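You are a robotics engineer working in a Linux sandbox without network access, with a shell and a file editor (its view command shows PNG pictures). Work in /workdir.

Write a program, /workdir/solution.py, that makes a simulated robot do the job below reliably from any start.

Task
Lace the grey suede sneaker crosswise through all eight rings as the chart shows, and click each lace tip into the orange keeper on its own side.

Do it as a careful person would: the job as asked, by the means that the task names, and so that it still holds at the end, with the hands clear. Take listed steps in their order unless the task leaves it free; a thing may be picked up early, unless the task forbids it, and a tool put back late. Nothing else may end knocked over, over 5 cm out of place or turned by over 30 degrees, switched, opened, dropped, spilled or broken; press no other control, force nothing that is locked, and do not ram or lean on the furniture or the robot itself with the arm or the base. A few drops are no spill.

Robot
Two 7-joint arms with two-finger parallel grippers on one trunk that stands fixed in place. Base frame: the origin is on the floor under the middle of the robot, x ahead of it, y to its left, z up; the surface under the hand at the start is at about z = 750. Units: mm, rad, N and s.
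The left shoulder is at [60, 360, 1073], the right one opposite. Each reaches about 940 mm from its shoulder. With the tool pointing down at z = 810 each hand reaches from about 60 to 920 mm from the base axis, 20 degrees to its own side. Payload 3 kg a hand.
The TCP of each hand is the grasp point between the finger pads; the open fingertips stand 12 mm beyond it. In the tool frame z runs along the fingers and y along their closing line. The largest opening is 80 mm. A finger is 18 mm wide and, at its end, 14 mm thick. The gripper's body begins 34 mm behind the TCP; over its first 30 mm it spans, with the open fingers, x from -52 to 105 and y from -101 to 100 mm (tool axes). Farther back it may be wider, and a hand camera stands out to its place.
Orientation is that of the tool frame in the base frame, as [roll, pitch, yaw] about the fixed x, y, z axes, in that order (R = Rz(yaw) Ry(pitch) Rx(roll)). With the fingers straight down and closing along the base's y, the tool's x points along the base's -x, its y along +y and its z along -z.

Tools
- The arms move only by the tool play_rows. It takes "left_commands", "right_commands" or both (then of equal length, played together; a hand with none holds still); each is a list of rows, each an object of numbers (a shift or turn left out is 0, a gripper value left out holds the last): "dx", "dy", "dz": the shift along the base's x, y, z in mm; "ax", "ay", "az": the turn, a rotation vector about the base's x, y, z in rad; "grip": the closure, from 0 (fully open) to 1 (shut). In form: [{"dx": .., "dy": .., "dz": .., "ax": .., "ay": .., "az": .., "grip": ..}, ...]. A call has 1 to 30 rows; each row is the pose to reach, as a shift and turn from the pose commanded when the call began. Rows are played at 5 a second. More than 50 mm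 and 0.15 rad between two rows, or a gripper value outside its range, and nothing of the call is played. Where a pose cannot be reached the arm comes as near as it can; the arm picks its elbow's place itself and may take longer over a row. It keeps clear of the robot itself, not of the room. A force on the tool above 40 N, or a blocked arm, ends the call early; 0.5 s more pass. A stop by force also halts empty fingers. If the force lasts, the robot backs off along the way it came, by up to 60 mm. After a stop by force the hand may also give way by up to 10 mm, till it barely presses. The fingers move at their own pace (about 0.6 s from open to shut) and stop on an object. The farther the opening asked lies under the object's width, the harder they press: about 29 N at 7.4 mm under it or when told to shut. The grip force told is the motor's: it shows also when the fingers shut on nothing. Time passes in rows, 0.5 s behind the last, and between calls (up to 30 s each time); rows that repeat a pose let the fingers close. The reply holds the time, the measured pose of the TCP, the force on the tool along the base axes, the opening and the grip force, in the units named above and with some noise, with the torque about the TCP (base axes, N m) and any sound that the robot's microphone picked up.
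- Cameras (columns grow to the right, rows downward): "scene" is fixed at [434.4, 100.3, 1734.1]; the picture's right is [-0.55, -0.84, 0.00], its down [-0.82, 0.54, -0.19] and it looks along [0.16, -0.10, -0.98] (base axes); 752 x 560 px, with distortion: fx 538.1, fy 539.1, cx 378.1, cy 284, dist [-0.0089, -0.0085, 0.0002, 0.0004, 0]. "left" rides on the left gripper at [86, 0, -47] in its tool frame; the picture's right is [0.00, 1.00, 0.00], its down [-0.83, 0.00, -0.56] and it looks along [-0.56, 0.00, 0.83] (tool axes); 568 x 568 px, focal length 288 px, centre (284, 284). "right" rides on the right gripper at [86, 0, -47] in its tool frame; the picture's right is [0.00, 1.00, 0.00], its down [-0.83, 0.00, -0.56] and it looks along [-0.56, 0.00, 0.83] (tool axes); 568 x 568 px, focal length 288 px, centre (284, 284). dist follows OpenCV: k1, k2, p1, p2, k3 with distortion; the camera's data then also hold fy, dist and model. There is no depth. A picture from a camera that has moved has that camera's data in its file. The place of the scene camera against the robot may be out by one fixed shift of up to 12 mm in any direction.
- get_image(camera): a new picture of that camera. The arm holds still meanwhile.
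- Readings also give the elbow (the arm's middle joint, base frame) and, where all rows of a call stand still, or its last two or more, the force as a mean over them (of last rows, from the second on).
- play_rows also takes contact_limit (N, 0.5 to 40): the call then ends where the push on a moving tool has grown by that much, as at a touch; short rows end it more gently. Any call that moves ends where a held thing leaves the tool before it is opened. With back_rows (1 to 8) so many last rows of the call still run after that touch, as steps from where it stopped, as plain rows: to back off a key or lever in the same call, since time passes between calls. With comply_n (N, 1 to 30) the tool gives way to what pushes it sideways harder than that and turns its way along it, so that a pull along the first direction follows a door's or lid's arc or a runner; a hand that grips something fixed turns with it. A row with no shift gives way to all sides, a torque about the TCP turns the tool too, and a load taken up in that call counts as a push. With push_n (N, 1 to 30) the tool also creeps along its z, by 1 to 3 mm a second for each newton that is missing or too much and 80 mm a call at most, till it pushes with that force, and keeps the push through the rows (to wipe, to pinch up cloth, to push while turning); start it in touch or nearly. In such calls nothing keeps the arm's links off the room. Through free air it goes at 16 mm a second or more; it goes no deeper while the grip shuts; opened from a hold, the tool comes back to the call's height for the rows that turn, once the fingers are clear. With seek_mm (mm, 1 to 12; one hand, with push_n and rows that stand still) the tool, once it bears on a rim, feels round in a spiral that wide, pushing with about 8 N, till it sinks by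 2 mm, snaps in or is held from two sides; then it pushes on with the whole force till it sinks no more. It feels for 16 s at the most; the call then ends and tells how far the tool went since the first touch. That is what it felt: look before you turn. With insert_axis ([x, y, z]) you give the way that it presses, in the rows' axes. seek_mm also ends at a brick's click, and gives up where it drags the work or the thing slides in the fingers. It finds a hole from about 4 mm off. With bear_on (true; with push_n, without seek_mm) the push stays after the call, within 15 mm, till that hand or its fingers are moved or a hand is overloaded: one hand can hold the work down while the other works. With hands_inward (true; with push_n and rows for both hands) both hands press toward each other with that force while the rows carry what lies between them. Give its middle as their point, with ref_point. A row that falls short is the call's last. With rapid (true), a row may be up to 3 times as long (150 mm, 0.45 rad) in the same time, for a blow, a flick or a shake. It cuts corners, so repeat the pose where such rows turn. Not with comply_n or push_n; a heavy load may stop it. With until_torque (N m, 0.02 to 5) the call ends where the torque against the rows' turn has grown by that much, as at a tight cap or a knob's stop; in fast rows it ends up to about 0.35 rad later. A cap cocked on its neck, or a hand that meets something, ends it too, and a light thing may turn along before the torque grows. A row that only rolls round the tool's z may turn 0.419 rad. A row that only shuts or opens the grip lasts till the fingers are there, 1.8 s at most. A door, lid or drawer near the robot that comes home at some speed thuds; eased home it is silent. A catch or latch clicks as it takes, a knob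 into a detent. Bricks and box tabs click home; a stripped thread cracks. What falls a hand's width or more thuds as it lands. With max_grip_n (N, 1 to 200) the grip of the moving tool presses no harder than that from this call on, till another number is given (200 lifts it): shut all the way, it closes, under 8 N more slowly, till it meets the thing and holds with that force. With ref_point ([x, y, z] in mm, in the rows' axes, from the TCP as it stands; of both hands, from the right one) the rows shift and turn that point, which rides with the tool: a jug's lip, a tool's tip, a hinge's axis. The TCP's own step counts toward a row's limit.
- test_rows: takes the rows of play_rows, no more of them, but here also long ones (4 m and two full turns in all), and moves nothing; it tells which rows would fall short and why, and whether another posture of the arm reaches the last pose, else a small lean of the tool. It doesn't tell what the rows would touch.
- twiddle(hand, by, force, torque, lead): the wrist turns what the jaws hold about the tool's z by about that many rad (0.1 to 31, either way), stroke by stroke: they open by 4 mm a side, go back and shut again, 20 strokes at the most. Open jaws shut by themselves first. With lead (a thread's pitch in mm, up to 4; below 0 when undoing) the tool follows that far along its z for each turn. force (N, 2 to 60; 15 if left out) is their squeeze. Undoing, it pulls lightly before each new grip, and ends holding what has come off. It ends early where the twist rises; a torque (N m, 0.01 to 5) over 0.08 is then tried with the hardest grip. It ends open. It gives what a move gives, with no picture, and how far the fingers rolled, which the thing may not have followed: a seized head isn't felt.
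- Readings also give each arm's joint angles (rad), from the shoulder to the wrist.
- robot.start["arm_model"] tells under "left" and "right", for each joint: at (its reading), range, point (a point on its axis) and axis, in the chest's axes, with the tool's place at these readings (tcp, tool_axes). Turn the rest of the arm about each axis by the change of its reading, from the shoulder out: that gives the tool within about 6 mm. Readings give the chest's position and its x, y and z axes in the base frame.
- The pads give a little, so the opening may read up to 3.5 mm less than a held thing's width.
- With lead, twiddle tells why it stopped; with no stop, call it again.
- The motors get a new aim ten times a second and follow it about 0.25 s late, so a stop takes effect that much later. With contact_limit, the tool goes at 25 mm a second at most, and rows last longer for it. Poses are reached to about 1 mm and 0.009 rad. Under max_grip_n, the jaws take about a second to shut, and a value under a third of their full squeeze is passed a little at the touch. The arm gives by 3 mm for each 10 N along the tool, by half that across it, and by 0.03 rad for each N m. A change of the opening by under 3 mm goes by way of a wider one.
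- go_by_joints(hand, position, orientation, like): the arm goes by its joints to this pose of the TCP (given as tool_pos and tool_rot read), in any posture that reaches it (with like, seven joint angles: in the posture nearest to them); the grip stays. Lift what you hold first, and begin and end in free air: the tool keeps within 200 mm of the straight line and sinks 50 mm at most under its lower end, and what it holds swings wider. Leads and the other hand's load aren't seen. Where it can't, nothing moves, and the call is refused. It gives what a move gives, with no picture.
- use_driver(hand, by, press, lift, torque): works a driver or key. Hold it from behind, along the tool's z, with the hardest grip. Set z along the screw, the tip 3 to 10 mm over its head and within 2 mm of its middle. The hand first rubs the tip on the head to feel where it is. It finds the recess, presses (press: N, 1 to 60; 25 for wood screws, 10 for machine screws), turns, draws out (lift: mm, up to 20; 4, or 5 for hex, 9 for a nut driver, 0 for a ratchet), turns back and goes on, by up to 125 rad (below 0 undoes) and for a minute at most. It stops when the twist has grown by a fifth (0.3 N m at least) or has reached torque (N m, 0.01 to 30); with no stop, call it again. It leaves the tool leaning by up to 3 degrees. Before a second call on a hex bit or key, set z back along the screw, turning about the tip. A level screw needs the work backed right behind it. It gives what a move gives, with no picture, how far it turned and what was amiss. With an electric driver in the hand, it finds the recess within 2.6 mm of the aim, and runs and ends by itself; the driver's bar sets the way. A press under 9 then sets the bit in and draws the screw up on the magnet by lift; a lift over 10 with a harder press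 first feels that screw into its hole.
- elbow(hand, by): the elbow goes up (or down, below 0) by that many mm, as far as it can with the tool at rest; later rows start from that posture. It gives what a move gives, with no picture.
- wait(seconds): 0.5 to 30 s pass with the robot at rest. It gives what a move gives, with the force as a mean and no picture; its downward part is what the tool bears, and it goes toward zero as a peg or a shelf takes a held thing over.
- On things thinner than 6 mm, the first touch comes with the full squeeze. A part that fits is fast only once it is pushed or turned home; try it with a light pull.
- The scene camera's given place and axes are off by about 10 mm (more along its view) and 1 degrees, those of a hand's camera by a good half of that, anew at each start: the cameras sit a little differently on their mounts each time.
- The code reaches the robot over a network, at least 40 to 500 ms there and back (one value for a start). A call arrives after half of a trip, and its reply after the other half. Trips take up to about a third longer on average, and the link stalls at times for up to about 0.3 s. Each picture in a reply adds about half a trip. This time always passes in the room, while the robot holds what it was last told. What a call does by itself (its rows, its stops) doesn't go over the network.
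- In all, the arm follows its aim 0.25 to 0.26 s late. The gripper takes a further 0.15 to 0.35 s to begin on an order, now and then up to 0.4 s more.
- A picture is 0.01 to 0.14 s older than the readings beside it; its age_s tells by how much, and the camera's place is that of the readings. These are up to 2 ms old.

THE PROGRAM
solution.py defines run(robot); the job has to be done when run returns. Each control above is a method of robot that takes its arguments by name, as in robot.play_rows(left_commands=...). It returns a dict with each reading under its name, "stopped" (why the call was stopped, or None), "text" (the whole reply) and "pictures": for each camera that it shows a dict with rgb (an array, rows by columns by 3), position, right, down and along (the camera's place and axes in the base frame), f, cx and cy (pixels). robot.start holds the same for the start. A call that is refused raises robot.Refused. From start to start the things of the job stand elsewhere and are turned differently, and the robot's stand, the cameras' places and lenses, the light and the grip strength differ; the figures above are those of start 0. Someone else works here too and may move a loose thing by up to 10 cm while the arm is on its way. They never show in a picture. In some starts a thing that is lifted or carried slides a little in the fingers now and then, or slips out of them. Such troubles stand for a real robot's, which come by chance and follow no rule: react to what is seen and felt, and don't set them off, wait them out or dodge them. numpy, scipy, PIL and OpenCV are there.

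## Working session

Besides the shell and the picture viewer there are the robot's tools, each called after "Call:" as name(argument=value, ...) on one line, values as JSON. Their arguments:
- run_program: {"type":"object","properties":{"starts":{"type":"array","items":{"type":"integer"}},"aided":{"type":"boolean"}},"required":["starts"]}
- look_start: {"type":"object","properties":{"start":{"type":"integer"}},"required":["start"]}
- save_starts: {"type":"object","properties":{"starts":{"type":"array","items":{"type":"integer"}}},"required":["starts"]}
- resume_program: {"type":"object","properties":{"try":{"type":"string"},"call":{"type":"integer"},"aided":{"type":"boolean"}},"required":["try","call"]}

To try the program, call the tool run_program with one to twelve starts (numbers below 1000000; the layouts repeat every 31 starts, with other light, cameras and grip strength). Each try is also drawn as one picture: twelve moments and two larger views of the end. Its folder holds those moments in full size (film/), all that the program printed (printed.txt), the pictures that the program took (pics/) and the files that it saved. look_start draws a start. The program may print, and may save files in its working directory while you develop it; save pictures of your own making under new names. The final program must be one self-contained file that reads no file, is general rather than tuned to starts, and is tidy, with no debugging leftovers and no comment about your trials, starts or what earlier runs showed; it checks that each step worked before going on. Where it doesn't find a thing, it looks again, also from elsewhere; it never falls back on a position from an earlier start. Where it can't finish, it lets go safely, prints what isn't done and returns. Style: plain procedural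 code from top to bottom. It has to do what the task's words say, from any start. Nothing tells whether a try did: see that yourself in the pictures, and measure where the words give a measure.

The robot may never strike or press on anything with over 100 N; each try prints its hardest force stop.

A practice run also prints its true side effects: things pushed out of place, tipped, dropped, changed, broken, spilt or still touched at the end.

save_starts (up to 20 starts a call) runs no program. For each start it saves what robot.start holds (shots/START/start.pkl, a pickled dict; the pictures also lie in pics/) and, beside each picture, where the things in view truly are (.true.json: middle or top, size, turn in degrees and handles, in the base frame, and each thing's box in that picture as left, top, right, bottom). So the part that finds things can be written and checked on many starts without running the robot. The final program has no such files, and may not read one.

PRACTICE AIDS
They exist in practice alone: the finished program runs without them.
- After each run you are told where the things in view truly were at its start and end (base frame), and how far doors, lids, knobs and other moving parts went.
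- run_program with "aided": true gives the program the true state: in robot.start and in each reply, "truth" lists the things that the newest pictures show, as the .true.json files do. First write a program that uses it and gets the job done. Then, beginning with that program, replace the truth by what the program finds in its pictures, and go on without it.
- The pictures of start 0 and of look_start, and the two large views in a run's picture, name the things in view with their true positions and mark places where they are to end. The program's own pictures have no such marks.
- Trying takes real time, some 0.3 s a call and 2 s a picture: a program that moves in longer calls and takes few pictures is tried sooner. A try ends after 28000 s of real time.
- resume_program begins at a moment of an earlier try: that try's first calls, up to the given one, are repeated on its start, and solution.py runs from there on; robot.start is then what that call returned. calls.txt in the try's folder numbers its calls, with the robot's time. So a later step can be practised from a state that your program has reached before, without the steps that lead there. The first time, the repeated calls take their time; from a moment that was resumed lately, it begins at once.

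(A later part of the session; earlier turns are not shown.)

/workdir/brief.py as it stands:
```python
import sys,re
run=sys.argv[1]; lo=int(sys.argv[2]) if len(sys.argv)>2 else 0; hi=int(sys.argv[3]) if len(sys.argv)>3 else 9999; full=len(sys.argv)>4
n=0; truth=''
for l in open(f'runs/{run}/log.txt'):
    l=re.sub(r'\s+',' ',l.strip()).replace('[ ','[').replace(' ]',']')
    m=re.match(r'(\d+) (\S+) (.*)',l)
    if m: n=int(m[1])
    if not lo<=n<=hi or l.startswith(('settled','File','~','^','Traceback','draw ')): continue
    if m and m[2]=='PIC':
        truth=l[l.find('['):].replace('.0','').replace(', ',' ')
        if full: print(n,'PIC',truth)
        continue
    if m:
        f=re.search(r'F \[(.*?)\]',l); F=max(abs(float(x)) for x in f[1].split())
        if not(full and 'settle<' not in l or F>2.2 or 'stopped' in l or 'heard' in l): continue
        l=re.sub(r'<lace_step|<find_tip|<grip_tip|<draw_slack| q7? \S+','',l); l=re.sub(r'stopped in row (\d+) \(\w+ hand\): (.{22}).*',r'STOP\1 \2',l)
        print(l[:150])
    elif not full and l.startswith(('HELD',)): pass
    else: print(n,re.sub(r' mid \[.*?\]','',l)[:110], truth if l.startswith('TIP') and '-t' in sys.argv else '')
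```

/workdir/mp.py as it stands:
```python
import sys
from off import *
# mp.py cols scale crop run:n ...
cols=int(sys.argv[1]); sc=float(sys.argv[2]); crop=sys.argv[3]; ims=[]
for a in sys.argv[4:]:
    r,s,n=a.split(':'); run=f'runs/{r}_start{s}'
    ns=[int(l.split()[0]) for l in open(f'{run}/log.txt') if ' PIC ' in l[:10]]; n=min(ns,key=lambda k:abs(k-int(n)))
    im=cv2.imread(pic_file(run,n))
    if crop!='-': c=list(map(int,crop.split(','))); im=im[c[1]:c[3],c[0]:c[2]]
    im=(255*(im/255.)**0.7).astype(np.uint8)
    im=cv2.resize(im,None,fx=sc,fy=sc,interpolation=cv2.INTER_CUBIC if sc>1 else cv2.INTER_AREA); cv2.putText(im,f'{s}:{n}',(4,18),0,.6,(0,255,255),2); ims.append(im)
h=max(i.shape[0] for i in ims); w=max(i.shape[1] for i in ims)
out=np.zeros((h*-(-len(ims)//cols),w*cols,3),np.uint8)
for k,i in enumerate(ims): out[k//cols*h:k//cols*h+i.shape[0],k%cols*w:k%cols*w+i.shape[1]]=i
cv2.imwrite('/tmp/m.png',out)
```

Call:
run_program(starts=[155,157,160,161,166,167,168,169,170,171,172,173], aided=true)

```text
start 155: the program ran to its end; ended at 1681 s after 843 calls; force stops 0; side effects: none; picture: runs/036_start155/film.png
truly, at the start (base frame, mm): white shoelace middle [752.0, 16.0, 757.0]; brass lace tip middle [714.0, 116.0, 753.0], turned -153.0 degrees; white shoelace middle [534.0, -96.0, 757.0]; brass lace tip middle [474.0, -7.0, 753.0], turned -153.0 degrees; lacing chart middle [812.0, -266.0, 892.0], turned -125.0 degrees; grey suede sneaker middle [639.0, -31.0, 812.0], turned -153.0 degrees
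truly, at the end (base frame, mm): white shoelace middle [658.0, -34.0, 828.0]; brass lace tip middle [666.0, -66.0, 883.0], turned -16.0 degrees; white shoelace middle [621.0, -48.0, 828.0]; brass lace tip middle [642.0, -77.0, 883.0], turned 56.0 degrees
truly, parts that move: brown card box lid flap turns from 90 (shut) to 0 (open) degrees: 0 at the start, 0 to 0 on the way, 0 at the end; brown card box lid turns from 90 (shut) to 0 (open) degrees: 0 at the start, 0 to 0 on the way, 0 at the end; brown card box right lid wing turns from 90 (shut) to 0 (open) degrees: 0 at the start, 0 to 0 on the way, 0 at the end; brown card box left lid wing turns from 90 (shut) to 0 (open) degrees: 0 at the start, 0 to 0 on the way, 0 at the end; brown card box back wall turns from 90 (shut) to 0 (open) degrees: -0 at the start, -0 to -0 on the way, -0 at the end; brown card box left back ear turns from 90 (shut) to 0 (open) degrees: 0 at the start, 0 to 0 on the way, 0 at the end; brown card box right back ear turns from 90 (shut) to 0 (open) degrees: 0 at the start, 0 to 0 on the way, 0 at the end; brown card box right side turns from 90 (shut) to 0 (open) degrees: 0 at the start, 0 to 0 on the way, 0 at the end
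[(4, True), (4, True)]
calls 843 cpu 24

start 157: the program ran to its end; ended at 1984 s after 1040 calls; force stops 0; side effects: none; picture: runs/036_start157/film.png
truly, at the start (base frame, mm): white shoelace middle [621.0, -41.0, 757.0]; brass lace tip middle [537.0, 26.0, 753.0], turned -122.0 degrees; white shoelace middle [490.0, -249.0, 757.0]; brass lace tip middle [393.0, -203.0, 753.0], turned -122.0 degrees; lacing chart middle [738.0, -333.0, 892.0], turned -141.0 degrees; grey suede sneaker middle [547.0, -140.0, 812.0], turned -122.0 degrees
truly, at the end (base frame, mm): white shoelace middle [556.0, -125.0, 835.0]; brass lace tip middle [593.0, -152.0, 883.0], turned -19.0 degrees; white shoelace middle [544.0, -149.0, 839.0]; brass lace tip middle [579.0, -174.0, 883.0], turned 132.0 degrees
truly, parts that move: brown card box lid flap turns from 90 (shut) to 0 (open) degrees: 0 at the start, 0 to 0 on the way, 0 at the end; brown card box lid turns from 90 (shut) to 0 (open) degrees: 0 at the start, 0 to 0 on the way, 0 at the end; brown card box left lid wing turns from 90 (shut) to 0 (open) degrees: 0 at the start, 0 to 0 on the way, 0 at the end; brown card box right lid wing turns from 90 (shut) to 0 (open) degrees: 0 at the start, 0 to 0 on the way, 0 at the end; brown card box right back ear turns from 90 (shut) to 0 (open) degrees: 0 at the start, 0 to 0 on the way, 0 at the end; brown card box back wall turns from 90 (shut) to 0 (open) degrees: -0 at the start, -0 to -0 on the way, -0 at the end; brown card box left back ear turns from 90 (shut) to 0 (open) degrees: 0 at the start, 0 to 0 on the way, 0 at the end; brown card box right side turns from 90 (shut) to 0 (open) degrees: 0 at the start, 0 to 0 on the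 way, 0 at the end
[(4, True), (4, True)]
calls 1040 cpu 29

start 160: the program ran to its end; ended at 1342 s after 671 calls; force stops 0; side effects: none; picture: runs/036_start160/film.png
truly, at the start (base frame, mm): white shoelace middle [766.0, 9.0, 757.0]; brass lace tip middle [699.0, 93.0, 753.0], turned -135.0 degrees; white shoelace middle [591.0, -164.0, 757.0]; brass lace tip middle [508.0, -97.0, 753.0], turned -135.0 degrees; grey suede sneaker middle [672.0, -71.0, 812.0], turned -135.0 degrees; lacing chart middle [910.0, -336.0, 892.0], turned -123.0 degrees
truly, at the end (base frame, mm): white shoelace middle [701.0, 0.0, 803.0]; brass lace tip middle [810.0, 194.0, 753.0], turned 146.0 degrees; white shoelace middle [687.0, 17.0, 786.0]; brass lace tip middle [600.0, -75.0, 776.0], turned -74.0 degrees
truly, parts that move: brown card box lid flap turns from 90 (shut) to 0 (open) degrees: 0 at the start, 0 to 0 on the way, 0 at the end; brown card box lid turns from 90 (shut) to 0 (open) degrees: 0 at the start, 0 to 0 on the way, 0 at the end; brown card box left lid wing turns from 90 (shut) to 0 (open) degrees: 0 at the start, 0 to 0 on the way, 0 at the end; brown card box right lid wing turns from 90 (shut) to 0 (open) degrees: 0 at the start, 0 to 0 on the way, 0 at the end; brown card box right back ear turns from 90 (shut) to 0 (open) degrees: 0 at the start, 0 to 0 on the way, 0 at the end; brown card box back wall turns from 90 (shut) to 0 (open) degrees: -0 at the start, -0 to -0 on the way, -0 at the end; brown card box left back ear turns from 90 (shut) to 0 (open) degrees: 0 at the start, 0 to 0 on the way, 0 at the end; brown card box right side turns from 90 (shut) to 0 (open) degrees: 0 at the start, 0 to 0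 on the way, 0 at the end
[(4, False), (2, False)]
calls 671 cpu 92

start 161: the program ran to its end; ended at 1889 s after 1005 calls; force stops 1, the hardest at 40 N; side effects: none; picture: runs/036_start161/film.png
truly, at the start (base frame, mm): white shoelace middle [707.0, 143.0, 757.0]; brass lace tip middle [618.0, 203.0, 753.0], turned -118.0 degrees; white shoelace middle [593.0, -74.0, 757.0]; brass lace tip middle [493.0, -36.0, 753.0], turned -118.0 degrees; grey suede sneaker middle [642.0, 39.0, 812.0], turned -118.0 degrees
truly, at the end (base frame, mm): white shoelace middle [577.0, 13.0, 825.0]; brass lace tip middle [489.0, -4.0, 753.0], turned -123.0 degrees; white shoelace middle [513.0, -94.0, 758.0]; brass lace tip middle [484.0, -175.0, 753.0], turned 14.0 degrees
truly, parts that move: brown card box lid flap turns from 90 (shut) to 0 (open) degrees: 0 at the start, 0 to 0 on the way, 0 at the end; brown card box right lid wing turns from 90 (shut) to 0 (open) degrees: 0 at the start, 0 to 0 on the way, 0 at the end; brown card box lid turns from 90 (shut) to 0 (open) degrees: 0 at the start, 0 to 0 on the way, 0 at the end; brown card box left lid wing turns from 90 (shut) to 0 (open) degrees: 0 at the start, 0 to 0 on the way, 0 at the end; brown card box back wall turns from 90 (shut) to 0 (open) degrees: -0 at the start, -0 to -0 on the way, -0 at the end; brown card box left back ear turns from 90 (shut) to 0 (open) degrees: 0 at the start, 0 to 0 on the way, 0 at the end
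[(3, False), (0, False)]
calls 1005 cpu 61

start 166: the program ran to its end; ended at 1619 s after 807 calls; force stops 0; side effects: none; picture: runs/036_start166/film.png
truly, at the start (base frame, mm): white shoelace middle [707.0, -3.0, 757.0]; brass lace tip middle [620.0, 59.0, 753.0], turned -119.0 degrees; white shoelace middle [588.0, -218.0, 757.0]; brass lace tip middle [489.0, -178.0, 753.0], turned -119.0 degrees; grey suede sneaker middle [639.0, -106.0, 812.0], turned -119.0 degrees; brown card box lid flap middle [919.0, 148.0, 751.0], turned to 0.0 degrees (shut 90.0, open 0.0)
truly, at the end (base frame, mm): white shoelace middle [642.0, -90.0, 838.0]; brass lace tip middle [685.0, -117.0, 883.0], turned 171.0 degrees; white shoelace middle [632.0, -125.0, 830.0]; brass lace tip middle [672.0, -140.0, 883.0], turned -117.0 degrees
truly, parts that move: brown card box lid flap turns from 90 (shut) to 0 (open) degrees: 0 at the start, 0 to 0 on the way, 0 at the end; brown card box right lid wing turns from 90 (shut) to 0 (open) degrees: 0 at the start, 0 to 0 on the way, 0 at the end; brown card box lid turns from 90 (shut) to 0 (open) degrees: 0 at the start, 0 to 0 on the way, 0 at the end; brown card box left lid wing turns from 90 (shut) to 0 (open) degrees: 0 at the start, 0 to 0 on the way, 0 at the end; brown card box right back ear turns from 90 (shut) to 0 (open) degrees: 0 at the start, 0 to 0 on the way, 0 at the end; brown card box back wall turns from 90 (shut) to 0 (open) degrees: -0 at the start, -0 to -0 on the way, -0 at the end; brown card box left back ear turns from 90 (shut) to 0 (open) degrees: 0 at the start, 0 to 0 on the way, 0 at the end; brown card box right side turns from 90 (shut) to 0 (open) degrees: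 0 at the start, 0 to 0 on the way, 0 at the end
[(4, True), (4, True)]
calls 807 cpu 25

start 167: the program ran to its end; ended at 2715 s after 1278 calls; force stops 0; side effects: none; picture: runs/036_start167/film.png
truly, at the start (base frame, mm): white shoelace middle [736.0, -109.0, 757.0]; brass lace tip middle [706.0, -6.0, 753.0], turned -157.0 degrees; white shoelace middle [510.0, -204.0, 757.0]; brass lace tip middle [457.0, -110.0, 753.0], turned -157.0 degrees; grey suede sneaker middle [619.0, -147.0, 812.0], turned -157.0 degrees; brown card box lid flap middle [884.0, 183.0, 751.0], turned to 0.0 degrees (shut 90.0, open 0.0); brown card box right lid wing middle [875.0, 317.0, 751.0], turned to 0.0 degrees (shut 90.0, open 0.0); brown card box lid middle [948.0, 248.0, 751.0], turned to 0.0 degrees (shut 90.0, open 0.0)
truly, at the end (base frame, mm): white shoelace middle [678.0, -31.0, 814.0]; white shoelace middle [709.0, 3.0, 807.0]; brass lace tip middle [774.0, 221.0, 753.0], turned -10.0 degrees
truly, parts that move: brown card box lid flap turns from 90 (shut) to 0 (open) degrees: 0 at the start, 0 to 0 on the way, 0 at the end; brown card box right lid wing turns from 90 (shut) to 0 (open) degrees: 0 at the start, 0 to 0 on the way, 0 at the end; brown card box lid turns from 90 (shut) to 0 (open) degrees: 0 at the start, 0 to 0 on the way, 0 at the end; brown card box left lid wing turns from 90 (shut) to 0 (open) degrees: 0 at the start, 0 to 0 on the way, 0 at the end; brown card box back wall turns from 90 (shut) to 0 (open) degrees: -0 at the start, -0 to -0 on the way, -0 at the end; brown card box left back ear turns from 90 (shut) to 0 (open) degrees: 0 at the start, 0 to 0 on the way, 0 at the end; brown card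 box right back ear turns from 90 (shut) to 0 (open) degrees: 0 at the start, 0 to 0 on the way, 0 at the end; brown card box right side turns from 90 (shut) to 0 (open) degrees: 0 at the start, 0 to 0 on the way, 0 at the end
[(4, False), (0, False)]
calls 1278 cpu 79

start 168: the program ran to its end; ended at 1990 s after 919 calls; force stops 0; side effects: none; picture: runs/036_start168/film.png
truly, at the start (base frame, mm): white shoelace middle [740.0, -162.0, 757.0]; brass lace tip middle [701.0, -62.0, 753.0], turned -152.0 degrees; white shoelace middle [523.0, -277.0, 757.0]; brass lace tip middle [463.0, -189.0, 753.0], turned -152.0 degrees; grey suede sneaker middle [627.0, -211.0, 812.0], turned -152.0 degrees; lacing chart middle [844.0, -470.0, 892.0], turned -151.0 degrees
truly, at the end (base frame, mm): white shoelace middle [646.0, -147.0, 803.0]; brass lace tip middle [731.0, 46.0, 753.0], turned 152.0 degrees; white shoelace middle [675.0, -179.0, 776.0]; brass lace tip middle [592.0, -165.0, 827.0], turned -58.0 degrees
truly, parts that move: brown card box lid flap turns from 90 (shut) to 0 (open) degrees: 0 at the start, 0 to 0 on the way, 0 at the end; brown card box right lid wing turns from 90 (shut) to 0 (open) degrees: 0 at the start, 0 to 0 on the way, 0 at the end; brown card box lid turns from 90 (shut) to 0 (open) degrees: 0 at the start, 0 to 0 on the way, 0 at the end; brown card box left lid wing turns from 90 (shut) to 0 (open) degrees: 0 at the start, 0 to 0 on the way, 0 at the end; brown card box right back ear turns from 90 (shut) to 0 (open) degrees: 0 at the start, 0 to 0 on the way, 0 at the end; brown card box back wall turns from 90 (shut) to 0 (open) degrees: -0 at the start, -0 to -0 on the way, -0 at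 the end
[(4, False), (1, False)]
calls 919 cpu 46

start 169: the program ran to its end; ended at 1455 s after 756 calls; force stops 0; side effects: none; picture: runs/036_start169/film.png
truly, at the start (base frame, mm): white shoelace middle [719.0, -17.0, 757.0]; brass lace tip middle [667.0, 76.0, 753.0], turned -144.0 degrees; white shoelace middle [521.0, -162.0, 757.0]; brass lace tip middle [448.0, -83.0, 753.0], turned -144.0 degrees; grey suede sneaker middle [615.0, -82.0, 812.0], turned -144.0 degrees; lacing chart middle [870.0, -313.0, 892.0], turned -119.0 degrees
truly, at the end (base frame, mm): white shoelace middle [648.0, -24.0, 804.0]; brass lace tip middle [790.0, 152.0, 753.0], turned -33.0 degrees; white shoelace middle [523.0, -142.0, 758.0]; brass lace tip middle [519.0, -93.0, 753.0], turned -63.0 degrees
truly, parts that move: brown card box lid flap turns from 90 (shut) to 0 (open) degrees: 0 at the start, 0 to 0 on the way, 0 at the end; brown card box right lid wing turns from 90 (shut) to 0 (open) degrees: 0 at the start, 0 to 0 on the way, 0 at the end; brown card box lid turns from 90 (shut) to 0 (open) degrees: 0 at the start, 0 to 0 on the way, 0 at the end; brown card box left lid wing turns from 90 (shut) to 0 (open) degrees: 0 at the start, 0 to 0 on the way, 0 at the end; brown card box back wall turns from 90 (shut) to 0 (open) degrees: -0 at the start, -0 to -0 on the way, -0 at the end; brown card box right back ear turns from 90 (shut) to 0 (open) degrees: 0 at the start, 0 to 0 on the way, 0 at the end; brown card box left back ear turns from 90 (shut) to 0 (open) degrees: 0 at the start, 0 to 0 on the way, 0 at the end
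[(4, False), (0, False)]
calls 756 cpu 42

start 170: the program ran to its end; ended at 1092 s after 577 calls; force stops 0; side effects: none; picture: runs/036_start170/film.png
truly, at the start (base frame, mm): white shoelace middle [696.0, 78.0, 757.0]; brass lace tip middle [613.0, 146.0, 753.0], turned -123.0 degrees; white shoelace middle [562.0, -128.0, 757.0]; brass lace tip middle [466.0, -80.0, 753.0], turned -123.0 degrees; grey suede sneaker middle [621.0, -20.0, 812.0], turned -123.0 degrees; brown card box lid flap middle [919.0, 290.0, 751.0], turned to 0.0 degrees (shut 90.0, open 0.0); lacing chart middle [796.0, -295.0, 892.0], turned -134.0 degrees; brown card box right lid wing middle [910.0, 423.0, 751.0], turned to 0.0 degrees (shut 90.0, open 0.0)
truly, at the end (base frame, mm): white shoelace middle [639.0, -7.0, 829.0]; brass lace tip middle [664.0, -32.0, 883.0], turned -94.0 degrees; white shoelace middle [610.0, -35.0, 830.0]; brass lace tip middle [650.0, -54.0, 883.0], turned -102.0 degrees
truly, parts that move: brown card box lid flap turns from 90 (shut) to 0 (open) degrees: 0 at the start, 0 to 0 on the way, 0 at the end; brown card box right lid wing turns from 90 (shut) to 0 (open) degrees: 0 at the start, 0 to 0 on the way, 0 at the end; brown card box lid turns from 90 (shut) to 0 (open) degrees: 0 at the start, 0 to 0 on the way, 0 at the end; brown card box left lid wing turns from 90 (shut) to 0 (open) degrees: 0 at the start, 0 to 0 on the way, 0 at the end; brown card box back wall turns from 90 (shut) to 0 (open) degrees: -0 at the start, -0 to -0 on the way, -0 at the end; brown card box left back ear turns from 90 (shut) to 0 (open) degrees: 0 at the start, 0 to 0 on the way, 0 at the end; brown card box right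 back ear turns from 90 (shut) to 0 (open) degrees: 0 at the start, 0 to 0 on the way, 0 at the end; brown card box right side turns from 90 (shut) to 0 (open) degrees: 0 at the start, 0 to 0 on the way, 0 at the end
[(4, True), (4, True)]
calls 577 cpu 10

start 171: the program ran to its end; ended at 1113 s after 562 calls; force stops 0; side effects: none; picture: runs/036_start171/film.png
truly, at the start (base frame, mm): white shoelace middle [755.0, 167.0, 757.0]; brass lace tip middle [672.0, 233.0, 753.0], turned -122.0 degrees; white shoelace middle [625.0, -41.0, 757.0]; brass lace tip middle [528.0, 5.0, 753.0], turned -122.0 degrees; grey suede sneaker middle [682.0, 68.0, 812.0], turned -122.0 degrees
truly, at the end (base frame, mm): white shoelace middle [699.0, 79.0, 829.0]; brass lace tip middle [726.0, 57.0, 883.0], turned 144.0 degrees; white shoelace middle [679.0, 48.0, 828.0]; brass lace tip middle [712.0, 35.0, 883.0], turned -116.0 degrees
truly, parts that move: brown card box lid flap turns from 90 (shut) to 0 (open) degrees: 0 at the start, 0 to 0 on the way, 0 at the end; brown card box right lid wing turns from 90 (shut) to 0 (open) degrees: 0 at the start, 0 to 0 on the way, 0 at the end; brown card box lid turns from 90 (shut) to 0 (open) degrees: 0 at the start, 0 to 0 on the way, 0 at the end; brown card box left lid wing turns from 90 (shut) to 0 (open) degrees: 0 at the start, 0 to 0 on the way, 0 at the end; brown card box right back ear turns from 90 (shut) to 0 (open) degrees: 0 at the start, 0 to 0 on the way, 0 at the end; brown card box back wall turns from 90 (shut) to 0 (open) degrees: -0 at the start, -0 to -0 on the way, -0 at the end; brown card box left back ear turns from 90 (shut) to 0 (open) degrees: 0 at the start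, 0 to 0 on the way, 0 at the end; brown card box right side turns from 90 (shut) to 0 (open) degrees: 0 at the start, 0 to 0 on the way, 0 at the end
[(4, True), (4, True)]
calls 562 cpu 10

start 172: the program ran to its end; ended at 1965 s after 915 calls; force stops 0; side effects: none; picture: runs/036_start172/film.png
truly, at the start (base frame, mm): white shoelace middle [615.0, -61.0, 757.0]; brass lace tip middle [526.0, -1.0, 753.0], turned -117.0 degrees; white shoelace middle [502.0, -279.0, 757.0]; brass lace tip middle [402.0, -241.0, 753.0], turned -117.0 degrees; lacing chart middle [762.0, -403.0, 892.0], turned -139.0 degrees; grey suede sneaker middle [550.0, -166.0, 812.0], turned -117.0 degrees
truly, at the end (base frame, mm): white shoelace middle [581.0, -102.0, 855.0]; brass lace tip middle [620.0, -106.0, 883.0], turned -135.0 degrees; white shoelace middle [570.0, -118.0, 832.0]; brass lace tip middle [610.0, -130.0, 883.0], turned -113.0 degrees
truly, parts that move: brown card box lid flap turns from 90 (shut) to 0 (open) degrees: 0 at the start, 0 to 0 on the way, 0 at the end; brown card box right lid wing turns from 90 (shut) to 0 (open) degrees: 0 at the start, 0 to 0 on the way, 0 at the end; brown card box lid turns from 90 (shut) to 0 (open) degrees: 0 at the start, 0 to 0 on the way, 0 at the end; brown card box left lid wing turns from 90 (shut) to 0 (open) degrees: 0 at the start, 0 to 0 on the way, 0 at the end; brown card box right back ear turns from 90 (shut) to 0 (open) degrees: 0 at the start, 0 to 0 on the way, 0 at the end; brown card box back wall turns from 90 (shut) to 0 (open) degrees: -0 at the start, -0 to -0 on the way, -0 at the end; brown card box left back ear turns from 90 (shut) to 0 (open) degrees: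 0 at the start, 0 to 0 on the way, 0 at the end; brown card box right side turns from 90 (shut) to 0 (open) degrees: 0 at the start, 0 to 0 on the way, 0 at the end
[(4, True), (4, True)]
calls 915 cpu 43

start 173: the program ran to its end; ended at 1507 s after 772 calls; force stops 0; side effects: none; picture: runs/036_start173/film.png
truly, at the start (base frame, mm): white shoelace middle [773.0, 146.0, 757.0]; brass lace tip middle [684.0, 205.0, 753.0], turned -117.0 degrees; white shoelace middle [663.0, -73.0, 757.0]; brass lace tip middle [562.0, -36.0, 753.0], turned -117.0 degrees; grey suede sneaker middle [710.0, 41.0, 812.0], turned -117.0 degrees; lacing chart middle [969.0, -139.0, 892.0], turned -143.0 degrees
truly, at the end (base frame, mm): white shoelace middle [614.0, 23.0, 820.0]; brass lace tip middle [483.0, -27.0, 753.0], turned 106.0 degrees; white shoelace middle [657.0, -81.0, 757.0]; brass lace tip middle [562.0, -36.0, 753.0], turned -117.0 degrees
truly, parts that move: brown card box lid flap turns from 90 (shut) to 0 (open) degrees: 0 at the start, 0 to 0 on the way, 0 at the end; brown card box right lid wing turns from 90 (shut) to 0 (open) degrees: 0 at the start, 0 to 0 on the way, 0 at the end; brown card box lid turns from 90 (shut) to 0 (open) degrees: 0 at the start, 0 to 0 on the way, 0 at the end; brown card box left lid wing turns from 90 (shut) to 0 (open) degrees: 0 at the start, 0 to 0 on the way, 0 at the end; brown card box back wall turns from 90 (shut) to 0 (open) degrees: -0 at the start, -0 to -0 on the way, -0 at the end; brown card box left back ear turns from 90 (shut) to 0 (open) degrees: 0 at the start, 0 to 0 on the way, 0 at the end
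[(3, False), (0, False)]
calls 772 cpu 13
```

```bash
cd /workdir; cat > evs.sh <<'E'
python3 ev.py "$@" | sed 's/the tip slipped out of the fingers\./slip/g; s/something is in the way of the fingers\./INWAY/g; s/a lace tip lies where the hand cannot take it\./CANT/g; s/\*\*[0-9]*:slip\*\* //g; s/The DROP/DROP/g; s/the fingers have missed the tip\./MISSED/g; s/the fingers did not close on what they came for\./NOTCLOSED/g; s/\(shoe999.0 \)\+/shoe? /g; s/\*\*[0-9]*:Not done[^*]*\*\*/ND/g; s/\*\*/*/g'
E
bash evs.sh 036_start160 036_start161 036_start167 036_start168 036_start169 036_start173 036_start172
```

```text
== 036_start160
26:A0(-157,135) A0r 65:draw_o!(-98,-58,90) 67:draw_o!(-96,-58,90) 69:draw_o!(-99,-57,92) 83:A1(-104,-212) 104:push_n!(-83,8,103) A1r 136:A2(-79,162) A2r 190:A3(-5,-164) A3r 250:A4(-63,149) 276:B0(-157,-136) shoe2.9 B0r 327:B1(-128,158) B1r 366:lower_!(-78,-40,97) *371:DROP [-76. -42. 100.] draw_out* *374:DROP [-72. -58. 102.] draw_out* 430:B1(-91,-59,6) HAUL *443:CANT* 453:B2(-90,-59) SHIFT 458:lower_!(-91,-61,56) *458:INWAY* 472:B2(-90,-58) HAUL *485:CANT* 495:B2(-90,-58) HAUL *508:CANT* 518:B2(-90,-58) HAUL *531:CANT* 541:B2(-90,-57) HAUL *554:CANT* 564:B2(-90,-57) HAUL *577:CANT* 587:B2(-90,-58) HAUL *600:CANT* 610:B2(-90,-57) HAUL *623:CANT* 637:B2(-90,-56) HAUL *650:CANT* 660:B2(-91,-58) SHIFT 664:lower_!(-90,-62,54) *664:INWAY* ND ND
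== 036_start161
26:A0(-157,135) A0r 80:A1(-214,-109) *93:DROP [-187. -90. 124.] draw_slack* 108:A1(-234,-62) A1r *158:DROP [-73. 62. 99.] draw_out* 173:A1(-87,62,41) SHIFT 200:A2(-70,224) len-21 A1r 261:A2(-72,164) len-263 shoe9.8 A2r 327:A3(-15,-168) *346:the lace is caught.* 351:lay_do!(-89,-117,66) 353:lay_do!(-87,-109,75) 355:lay_do!(-84,-101,85) 357:lay_do!(-83,-108,73) 359:lay_do!(-80,-100,82) shoe56.4 377:A3(-60,-108) SHIFT *383:MISSED* 432:NOTIP HAUL 489:A3(-193,-36) HAUL *504:NOTCLOSED* 515:A3(-192,-36) HAUL *528:NOTCLOSED* 539:A3(-192,-36) HAUL *552:NOTCLOSED* 563:A3(-193,-36) HAUL 581:haul_l!(-87,-132,320) shoe6.6 684:NOTIP HAUL 743:A3(-32,-216) SHIFT 755:lower_!(-31,-242,16) *755:INWAY* 796:A3(-25,-249) SHIFT 820:A3(-198,-145) SHIFT 846:A3(-60,-231) 856:close_!40N(-52,-199,12) *872:the other end's tip was taken.* 910:A3(-177,-41) HAUL *927:NOTCLOSED* 946:A3(-177,-42) HAUL *961:NOTCLOSED* 980:A3(-177,-42) HAUL *997:NOTCLOSED* ND ND
== 036_start167
26:A0(-157,135) A0r *71:DROP [-95. -66. 91.] draw_out* 90:A0(-123,-64,18) SHIFT 118:A1(-103,-216) A1r 173:A2(-103,160) len-196 shoe4.7 A2r 237:A3(-15,-166) len-191 A3r 300:A4(-99,143) *324:the lace is caught.* 328:lay_do!(-96,125,80) 330:lay_do!(-88,117,78) 332:lay_do!(-87,114,77) 334:lay_do!(-85,112,77) 336:lay_do!(-81,105,73) shoe67.8 354:A4(-94,148) *376:the lace is caught.* 381:lay_do!(-67,121,68) 383:lay_do!(-63,113,75) 385:lay_do!(-60,108,84) 387:lay_do!(-57,103,93) 389:lay_do!(-55,97,102) shoe68.6 419:A4(-45,58) HAUL 449:haul_l!(-76,-16,304) 452:haul_l!(-53,139,172) shoe5.3 580:NOTIP HAUL 619:A4(-79,118) SHIFT 627:lower_!(-80,116,16) *627:INWAY* 641:A4(-79,117) SHIFT *648:INWAY* 662:A4(-77,117) HAUL 693:A4(-74,107) SHIFT 701:lower_!(-96,111,20) *703:MISSED* 719:A4(-74,96) SHIFT 727:lower_!(-88,104,19) *728:MISSED*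 744:A4(-71,95) HAUL 810:NOTIP HAUL 839:A4(-79,88) SHIFT 846:lower_!(-88,103,18) *846:INWAY* 856:A4(-78,87) SHIFT 864:lower_!(-87,102,18) 866:lower_!(-86,102,18) *866:INWAY* 876:A4(-77,86) HAUL 908:A4(-129,72) HAUL 942:A4(-95,112,-3) SHIFT 968:A4(-37,215) SHIFT 975:lower_!(-57,241,17) *976:MISSED* 986:A4(-37,215) SHIFT 995:lower_!(-56,241,17) *996:MISSED* 1006:A4(-37,215) HAUL 1038:A4(-122,162) SHIFT 1065:A4(-49,226) len-15 A3r 1128:A4(-46,153) len-9 1258:NOTIP HAUL *1271:a lace tip is not to be seen.* ND ND
== 036_start168
27:A0(-157,135) SHIFT 56:A0(-224,196) A0r 110:A1(-102,-214) *130:DROP [-88. -3. 108.] put_through* 147:A1(-106,15,75) SHIFT 153:lower_!(-109,11,87) 182:A1(-77,-305) A1r 235:A2(-77,159) A2r 289:A3(-12,-153) A3r 358:A4(-20,160) 391:B0(-213,-128) *405:DROP [-116. -63. 137.] put_through* 449:B0(-116,-71) HAUL 469:haul_l!(-18,-115,312) 504:B0(-122,-77) HAUL 525:haul_l!(-56,-108,454) 538:B0(-102,-171) SHIFT 560:B0(-123,-231) shoe15.8 B0r 591:lower_!(-99,40,86) 607:B1(-47,162) *628:DROP [-93. 6. 117.] put_through* 643:B1(-103,-20,76) SHIFT 651:lower_!(-100,-5,93) *651:INWAY* 665:B1(-101,-21,77) SHIFT 672:lower_!(-102,-11,92) *672:INWAY* 686:B1(-100,-21,77) HAUL 704:haul_l!(-88,169,229) 738:B1(-97,15,79) SHIFT 743:lower_!(-102,9,92) *743:INWAY* 755:B1(-98,16,79) SHIFT 760:lower_!(-102,11,92) *760:INWAY* 772:B1(-100,16,79) HAUL 783:lower_!(-182,78,18) 786:lower_!(-182,78,18) *789:NOTCLOSED* 800:B1(-100,16,77) SHIFT 805:lower_!(-105,-3,92) *805:INWAY* 817:B1(-100,17,78) SHIFT 821:lower_!(-104,-14,91) *821:INWAY* 833:B1(-101,18,77) HAUL 853:haul_l!(-184,114,257) shoe3.1 889:B1(-102,18,78) SHIFT 894:lower_!(-106,13,92) *894:INWAY* 906:B1(-102,18,77) SHIFT 911:lower_!(-106,13,91) *911:INWAY* ND ND
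== 036_start169
26:A0(-157,135) A0r 77:A1(-106,-214) A1r 133:A2(-80,160) A2r 189:A3(-25,-156) 200:thud *201:DROP [-38. -124. 313.] draw_slack* 243:A3(25,-256) HAUL *262:the lace slipped out of the fingers.* 264:thud 276:A3(-85,-106) SHIFT *282:INWAY* 292:A3(-84,-106) SHIFT *298:INWAY* 308:A3(-83,-106) HAUL 327:haul_l!(-69,-122,388) 343:A3(21,-254) SHIFT 351:lower_!(12,-219,19) *352:MISSED* shoe10.1 364:A3(8,-251) SHIFT 372:lower_!(0,-216,20) *373:MISSED* 383:A3(9,-252) HAUL 397:lower_!(-131,-133,16) 416:A3(9,-251) SHIFT 424:lower_!(1,-215,19) *425:MISSED* 435:A3(10,-251) SHIFT 443:lower_!(1,-217,19) *444:MISSED* 454:A3(8,-250) HAUL 487:A3(8,-250) SHIFT 514:A3(-118,-205) A3r 569:A4(-27,158) 594:B0(-73,-120) SHIFT 601:lower_!(-96,-141,18) *601:INWAY* shoe3.3 617:B0(-69,-129) SHIFT 624:lower_!(-97,-142,18) *624:INWAY* 636:B0(-69,-128) HAUL 656:haul_l!(-60,-149,282) shoe4.6 692:B0(-70,-174) *701:MISSED* 742:B0(-92,-65) SHIFT 749:lower_!(-98,-95,18) *749:INWAY* ND ND
== 036_start173
26:A0(-157,135) A0r 77:A1(-103,-208) A1r 121:draw_o!(-73,50,99) 123:draw_o!(-65,66,100) 125:draw_o!(-75,60,102) 127:draw_o!(-73,57,98) 129:draw_o!(-70,60,99) 130:lay_do!(-73,92,95) 132:lay_do!(-75,97,102) 145:A2(-76,140) 148:lower_!(-87,110,27) *148:INWAY* shoe23.6 164:A2(-92,118) SHIFT 187:A2(-77,221) len-21 A1r 247:A2(-78,168) len-239 shoe12.6 A2r 301:draw_o!(-48,-48,108) 320:A3(-172,-127) *339:the lace is caught.* shoe6.9 362:A3(-198,-149) *379:the lace is caught.* shoe4.6 402:A3(-202,-136) *422:the lace is caught.* shoe9.0 445:A3(-211,-132) *465:the lace is caught.* shoe9.6 488:A3(-212,-133) *508:the lace is caught.* shoe6.2 531:A3(-90,-215) *549:the lace is caught.* shoe6.3 572:A3(-95,-214) *594:the lace is caught.* shoe7.1 613:A3(-85,-214) *631:the lace is caught.* shoe8.2 654:A3(-94,-201) *671:the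 lace is caught.* shoe7.2 694:A3(-211,-134) *712:the lace is caught.* shoe9.9 735:A3(-208,-135) *756:the lace is caught.* shoe8.7 ND ND
== 036_start172
26:A0(-158,135) A0r 80:A1(-225,-101) A1r 130:A2(-76,179) A2r 188:A3(-219,-105) A3r *229:DROP [-15. 81. 117.] draw_out* 244:A4(-20,50,49) SHIFT 249:lower_!(-22,50,84) 265:A4(-44,227) 290:B0(-159,-136) B0r *329:DROP [-102. 44. 87.] draw_out* *334:DROP [-103. 157. 19.] lay_down* 349:B1(-98,152) B1r 407:B2(-104,-148) B2r 460:B3(-109,134) B3r 521:B4(-208,-152) SHIFT 542:B4(-182,-163) shoe3.6 561:snap 572:A4(-122,344) SHIFT *582:MISSED* 596:A4(-119,351) SHIFT 601:lower_!(-120,345,17) *602:MISSED* 616:A4(-115,348) HAUL *634:NOTCLOSED* 648:A4(-120,350) SHIFT 677:A4(-15,306) HAUL *693:NOTCLOSED* 707:A4(-17,324) HAUL 726:haul_l!(-62,132,369) 742:A4(-114,350) SHIFT 748:lower_!(-113,344,17) *749:MISSED* 763:A4(-109,350) SHIFT 771:lower_!(-106,344,19) *772:MISSED* 782:A4(-109,350) HAUL 803:haul_l!(-72,135,371) shoe73.1 847:A4(12,-113) SHIFT 865:lay_do!(-64,194,24) 867:lay_do!(-64,197,25) 869:lay_do!(-55,202,24) 883:A4(-25,194) 909:snap
```

```bash
cd /workdir && for r in runs/036_*; do grep -a -B2 "missed the tip" $r/log.txt | grep -a close_softly | sed "s/^/${r:14} /" | sed 's/close_softly<//; s/ q .*//; s/  */ /g'; done; python3 brief.py 036_start173 112 136 f | grep -v PIC | cut -c1-110; python3 mp.py 4 0.7 0,0,568,480 036:173:79 036:173:91 036:173:94 036:173:111 036:173:145 036:173:166 036:173:187 036:173:208
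```

```text
155 629 t1236 pinch<grip_tip p [ 5.6 -186.5 12.4] az 178 F [-0.4 -0.8 0.7] w 1.8 g 22.4
155 651 t1274 pinch<grip_tip p [ 35.7 -177.6 19.9] az 15 F [-0.7 0.2 1.9] w 0.2 g 0.1
161 383 t676 pinch<grip_tip p [ -37.5 -127.6 14.7] az 135 F [0.4 0.2 0.1] w 0.0 g 0.0
167 703 t1387 pinch<grip_tip p [-94.9 110.9 20.7] az -6 F [0.4 0. 2.2] w 0.1 g 0.1
167 728 t1442 pinch<grip_tip p [-87.9 104. 19.7] az -11 F [ 0.3 -0.3 1.4] w 2.1 g 0.1
167 976 t2058 pinch<grip_tip p [-57.1 241.2 17.1] az -60 F [ 0.3 0.1 -0.5] w 0.0 g 0.0
167 996 t2106 pinch<grip_tip p [-55.8 241.1 17.4] az -60 F [-0.1 0.8 0. ] w 0.0 g 0.1
169 352 t620 pinch<grip_tip p [ 11.7 -219. 19.4] az -76 F [-0. 0.3 1.4] w 0.0 g 6.4
169 373 t654 pinch<grip_tip p [ 0.3 -215.6 19.6] az -81 F [-0.2 0.7 -0.6] w 0.3 g 13.1
169 425 t770 pinch<grip_tip p [ 1. -215. 19.5] az -80 F [-0.5 0.4 0.7] w 0.0 g 4.0
169 444 t804 pinch<grip_tip p [ 1.5 -216.3 20.2] az -79 F [ 0.3 -0.1 1.2] w 0.0 g 32.7
169 701 t1348 pinch<grip_tip p [ -71.4 -207.4 12.6] az 89 F [-0.1 0.1 -0.2] w 1.9 g 22.8
172 582 t1212 pinch<grip_tip p [-118.9 339.7 12.3] az 154 F [1.2 0.3 0.4] w 0.0 g 0.0
172 602 t1253 pinch<grip_tip p [-119.6 345.4 17.1] az 116 F [-0.8 -1.1 -0.5] w 0.0 g 33.1
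172 749 t1584 pinch<grip_tip p [-112. 344.5 17.4] az 131 F [ 0.7 0.6 -0.5] w 0.4 g 0.0
172 772 t1628 pinch<grip_tip p [-106.7 343.9 19.3] az 154 F [-0.1 0.6 0. ] w 0.0 g 0.1
112 t193 free_spot<draw_out p [-74. 135.4 224.8] az 90 F [0.1 -0.6 -0.2] w 8.6 g 0.0
114 t195 pinch p [-83.7 41.9 119.] az 90 F [-0.4 -0.4 0.6] w 18.6 g 0.1
116 t200 lower_fingers<pinch p [-77.8 43.7 95.7] az 90 F [-0.9 0.3 -0.2] w 18.6 g 0.0
117 t201 lower_fingers<pinch p [-76.5 43.2 94.6] az 90 F [0.2 0.3 0.5] w 18.6 g 0.1
118 t204 close_softly<pinch p [-76.5 43.3 94.6] az 90 F [0.4 -0.6 0.6] w 5.0 g 9.3
119 t205 squeeze<pinch p [-76.5 43.3 94.6] az 90 F [-0.1 0. 0.1] w 3.8 g 39.0
119 HELD [1.8 0. 6.2] [100. 0. -4.] 
120 t207 draw_out p [-73.5 46.6 97.9] az 77 F [-1.2 -0.1 -1.3] w 3.8 g 39.2
121 t208 draw_out p [-73.3 50. 98.8] az 77 F [0.2 0.7 -1.4] w 3.8 g 38.9 STOP3 the force on the tool 
122 t209 draw_out p [-69.3 58.3 99.4] az 77 F [-1.8 0.2 -4.4] w 3.7 g 38.9
123 t211 draw_out p [-64.9 66.3 100.4] az 77 F [0.2 2.2 -3.3] w 3.7 g 39.0 STOP5 the force on the tool 
124 t213 draw_out p [-74.9 56.5 101.1] az 77 F [1.3 0.9 -4.9] w 3.7 g 38.6
125 t214 draw_out p [-74.6 59.6 101.9] az 77 F [1.2 2.9 -3.2] w 3.7 g 38.7 STOP3 the force on the tool 
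126 t216 draw_out p [-72.7 56.2 97.9] az 77 F [-3.4 0.7 -1.2] w 3.7 g 39.0
127 t217 draw_out p [-72.6 56.6 97.9] az 77 F [-2.1 1.6 -1.2] w 3.7 g 38.4 STOP2 the force on the tool 
128 t218 draw_out p [-72.5 56.5 98.] az 77 F [-4.9 1.2 -1.8] w 3.7 g 39.8
129 t219 draw_out p [-70. 60. 99.2] az 77 F [-3.5 2. -1.] w 3.7 g 38.8 STOP4 the force on the tool 
130 t222 lay_down<draw_out p [-73.2 92. 94.9] az 82 F [0.1 -0.2 0.4] w 3.7 g 39.3 STOP7 the force on the tool 
131 t223 lay_down<draw_out p [-74. 84.1 105.5] az 82 F [0.2 -0.9 -0.5] w 3.7 g 39.0
132 t225 lay_down<draw_out p [-74.6 96.6 102.2] az 85 F [0.7 -0.1 -0.3] w 3.7 g 39.4 STOP4 the force on the to
133 t227 lay_down<draw_out p [-74.5 89.2 113.2] az 85 F [0.3 -0.4 0.6] w 3.7 g 38.9
134 t232 lay_down<draw_out p [-76.2 143.1 21.1] az 90 F [0.9 -0.8 0.3] w 3.7 g 39.0
135 t234 lay_down<draw_out p [-79. 147.4 14.2] az 90 F [0.6 -0.1 0.3] w 3.7 g 39.0
136 t235 set_opening<release<lay_down p [-78.9 147.4 14.3] az 90 F [0.7 -0.1 -0.7] w 14.9 g 0.1
```

View /tmp/m.png

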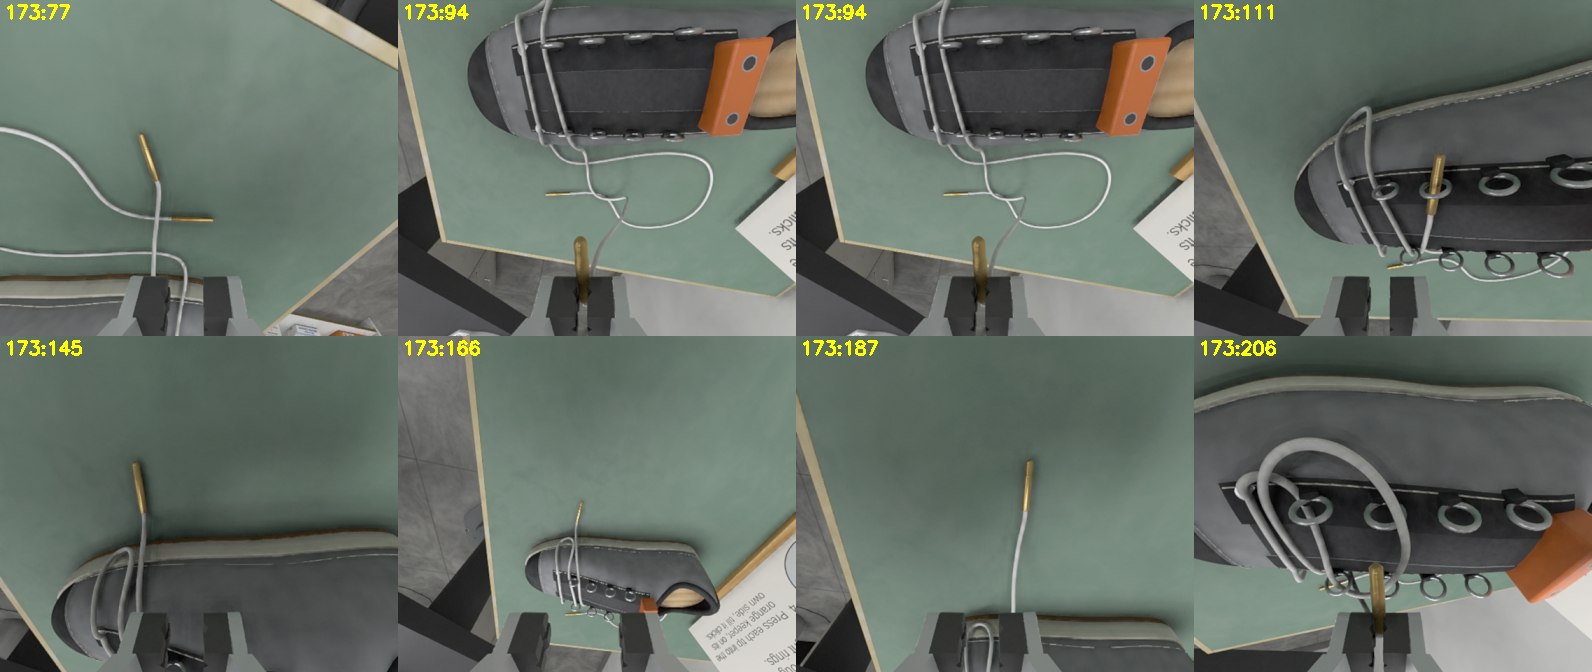

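```bash
cd /workdir && python3 brief.py 036_start173 194 206 f | grep -v "settle" | cut -c1-110; python3 mp.py 3 1.6 60,100,400,400 036:173:111 036:173:151 036:173:204 036:173:206 036:173:222 036:173:262
```

```text
194 t329 close_softly<pinch p [-77.8 188.1 12.5] az 89 F [-0.1 -0.4 3.4] w 4.4 g 8.3
195 t331 squeeze<pinch p [-77.6 188. 12.5] az 89 F [0.9 0. 2.9] w 4.1 g 38.8
195 HELD [33.3 0. 9.9] [100. -0. -0.] 
196 t337 draw_slack p [-76.2 184.5 159.1] az 89 F [0.5 -0. 0.3] w 4.1 g 39.0
197 t344 draw_slack p [-81.5 159.1 306.5] az 89 F [-0.1 0.1 0.3] w 4.1 g 39.1
198 t351 draw_slack p [-78.5 132.2 453.3] az 90 F [0.6 0.7 -0.8] w 4.1 g 38.9
199 t355 draw_slack p [-82.8 123.4 522.1] az 90 F [0.5 -0. -0.3] w 4.1 g 38.9
200 t361 draw_slack p [-82. 119.9 581.2] az 90 F [0.2 -0.2 0.1] w 4.1 g 39.1
201 t362 draw_slack p [-82.2 122. 583.1] az 90 F [0.5 -0.2 -0.5] w 4.1 g 38.9
201 DRAWN 1 len 515 
202 t368 put_through p [-101.5 -149.2 215.4] az 87 F [0.6 -0.6 -0.1] w 4.1 g 39.6
203 t370 survey_shoe<put_through p [-83.6 -60.9 204.9] az 87 F [0.1 -0. -0.4] w 4.1 g 39.0
204 PIC [([-83 -45 195] 90) ([-127 -160 3] 90)]
204 shoe [0. 0. 0.] 0.5 
205 t374 put_through p [-91.6 -5.8 125.5] az 87 F [-0.2 -0.5 -0.4] w 4.1 g 39.1
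206 PIC [([-88 7 113] 76) ([-127 -160 3] 90)]
206 hold 0.0 
```

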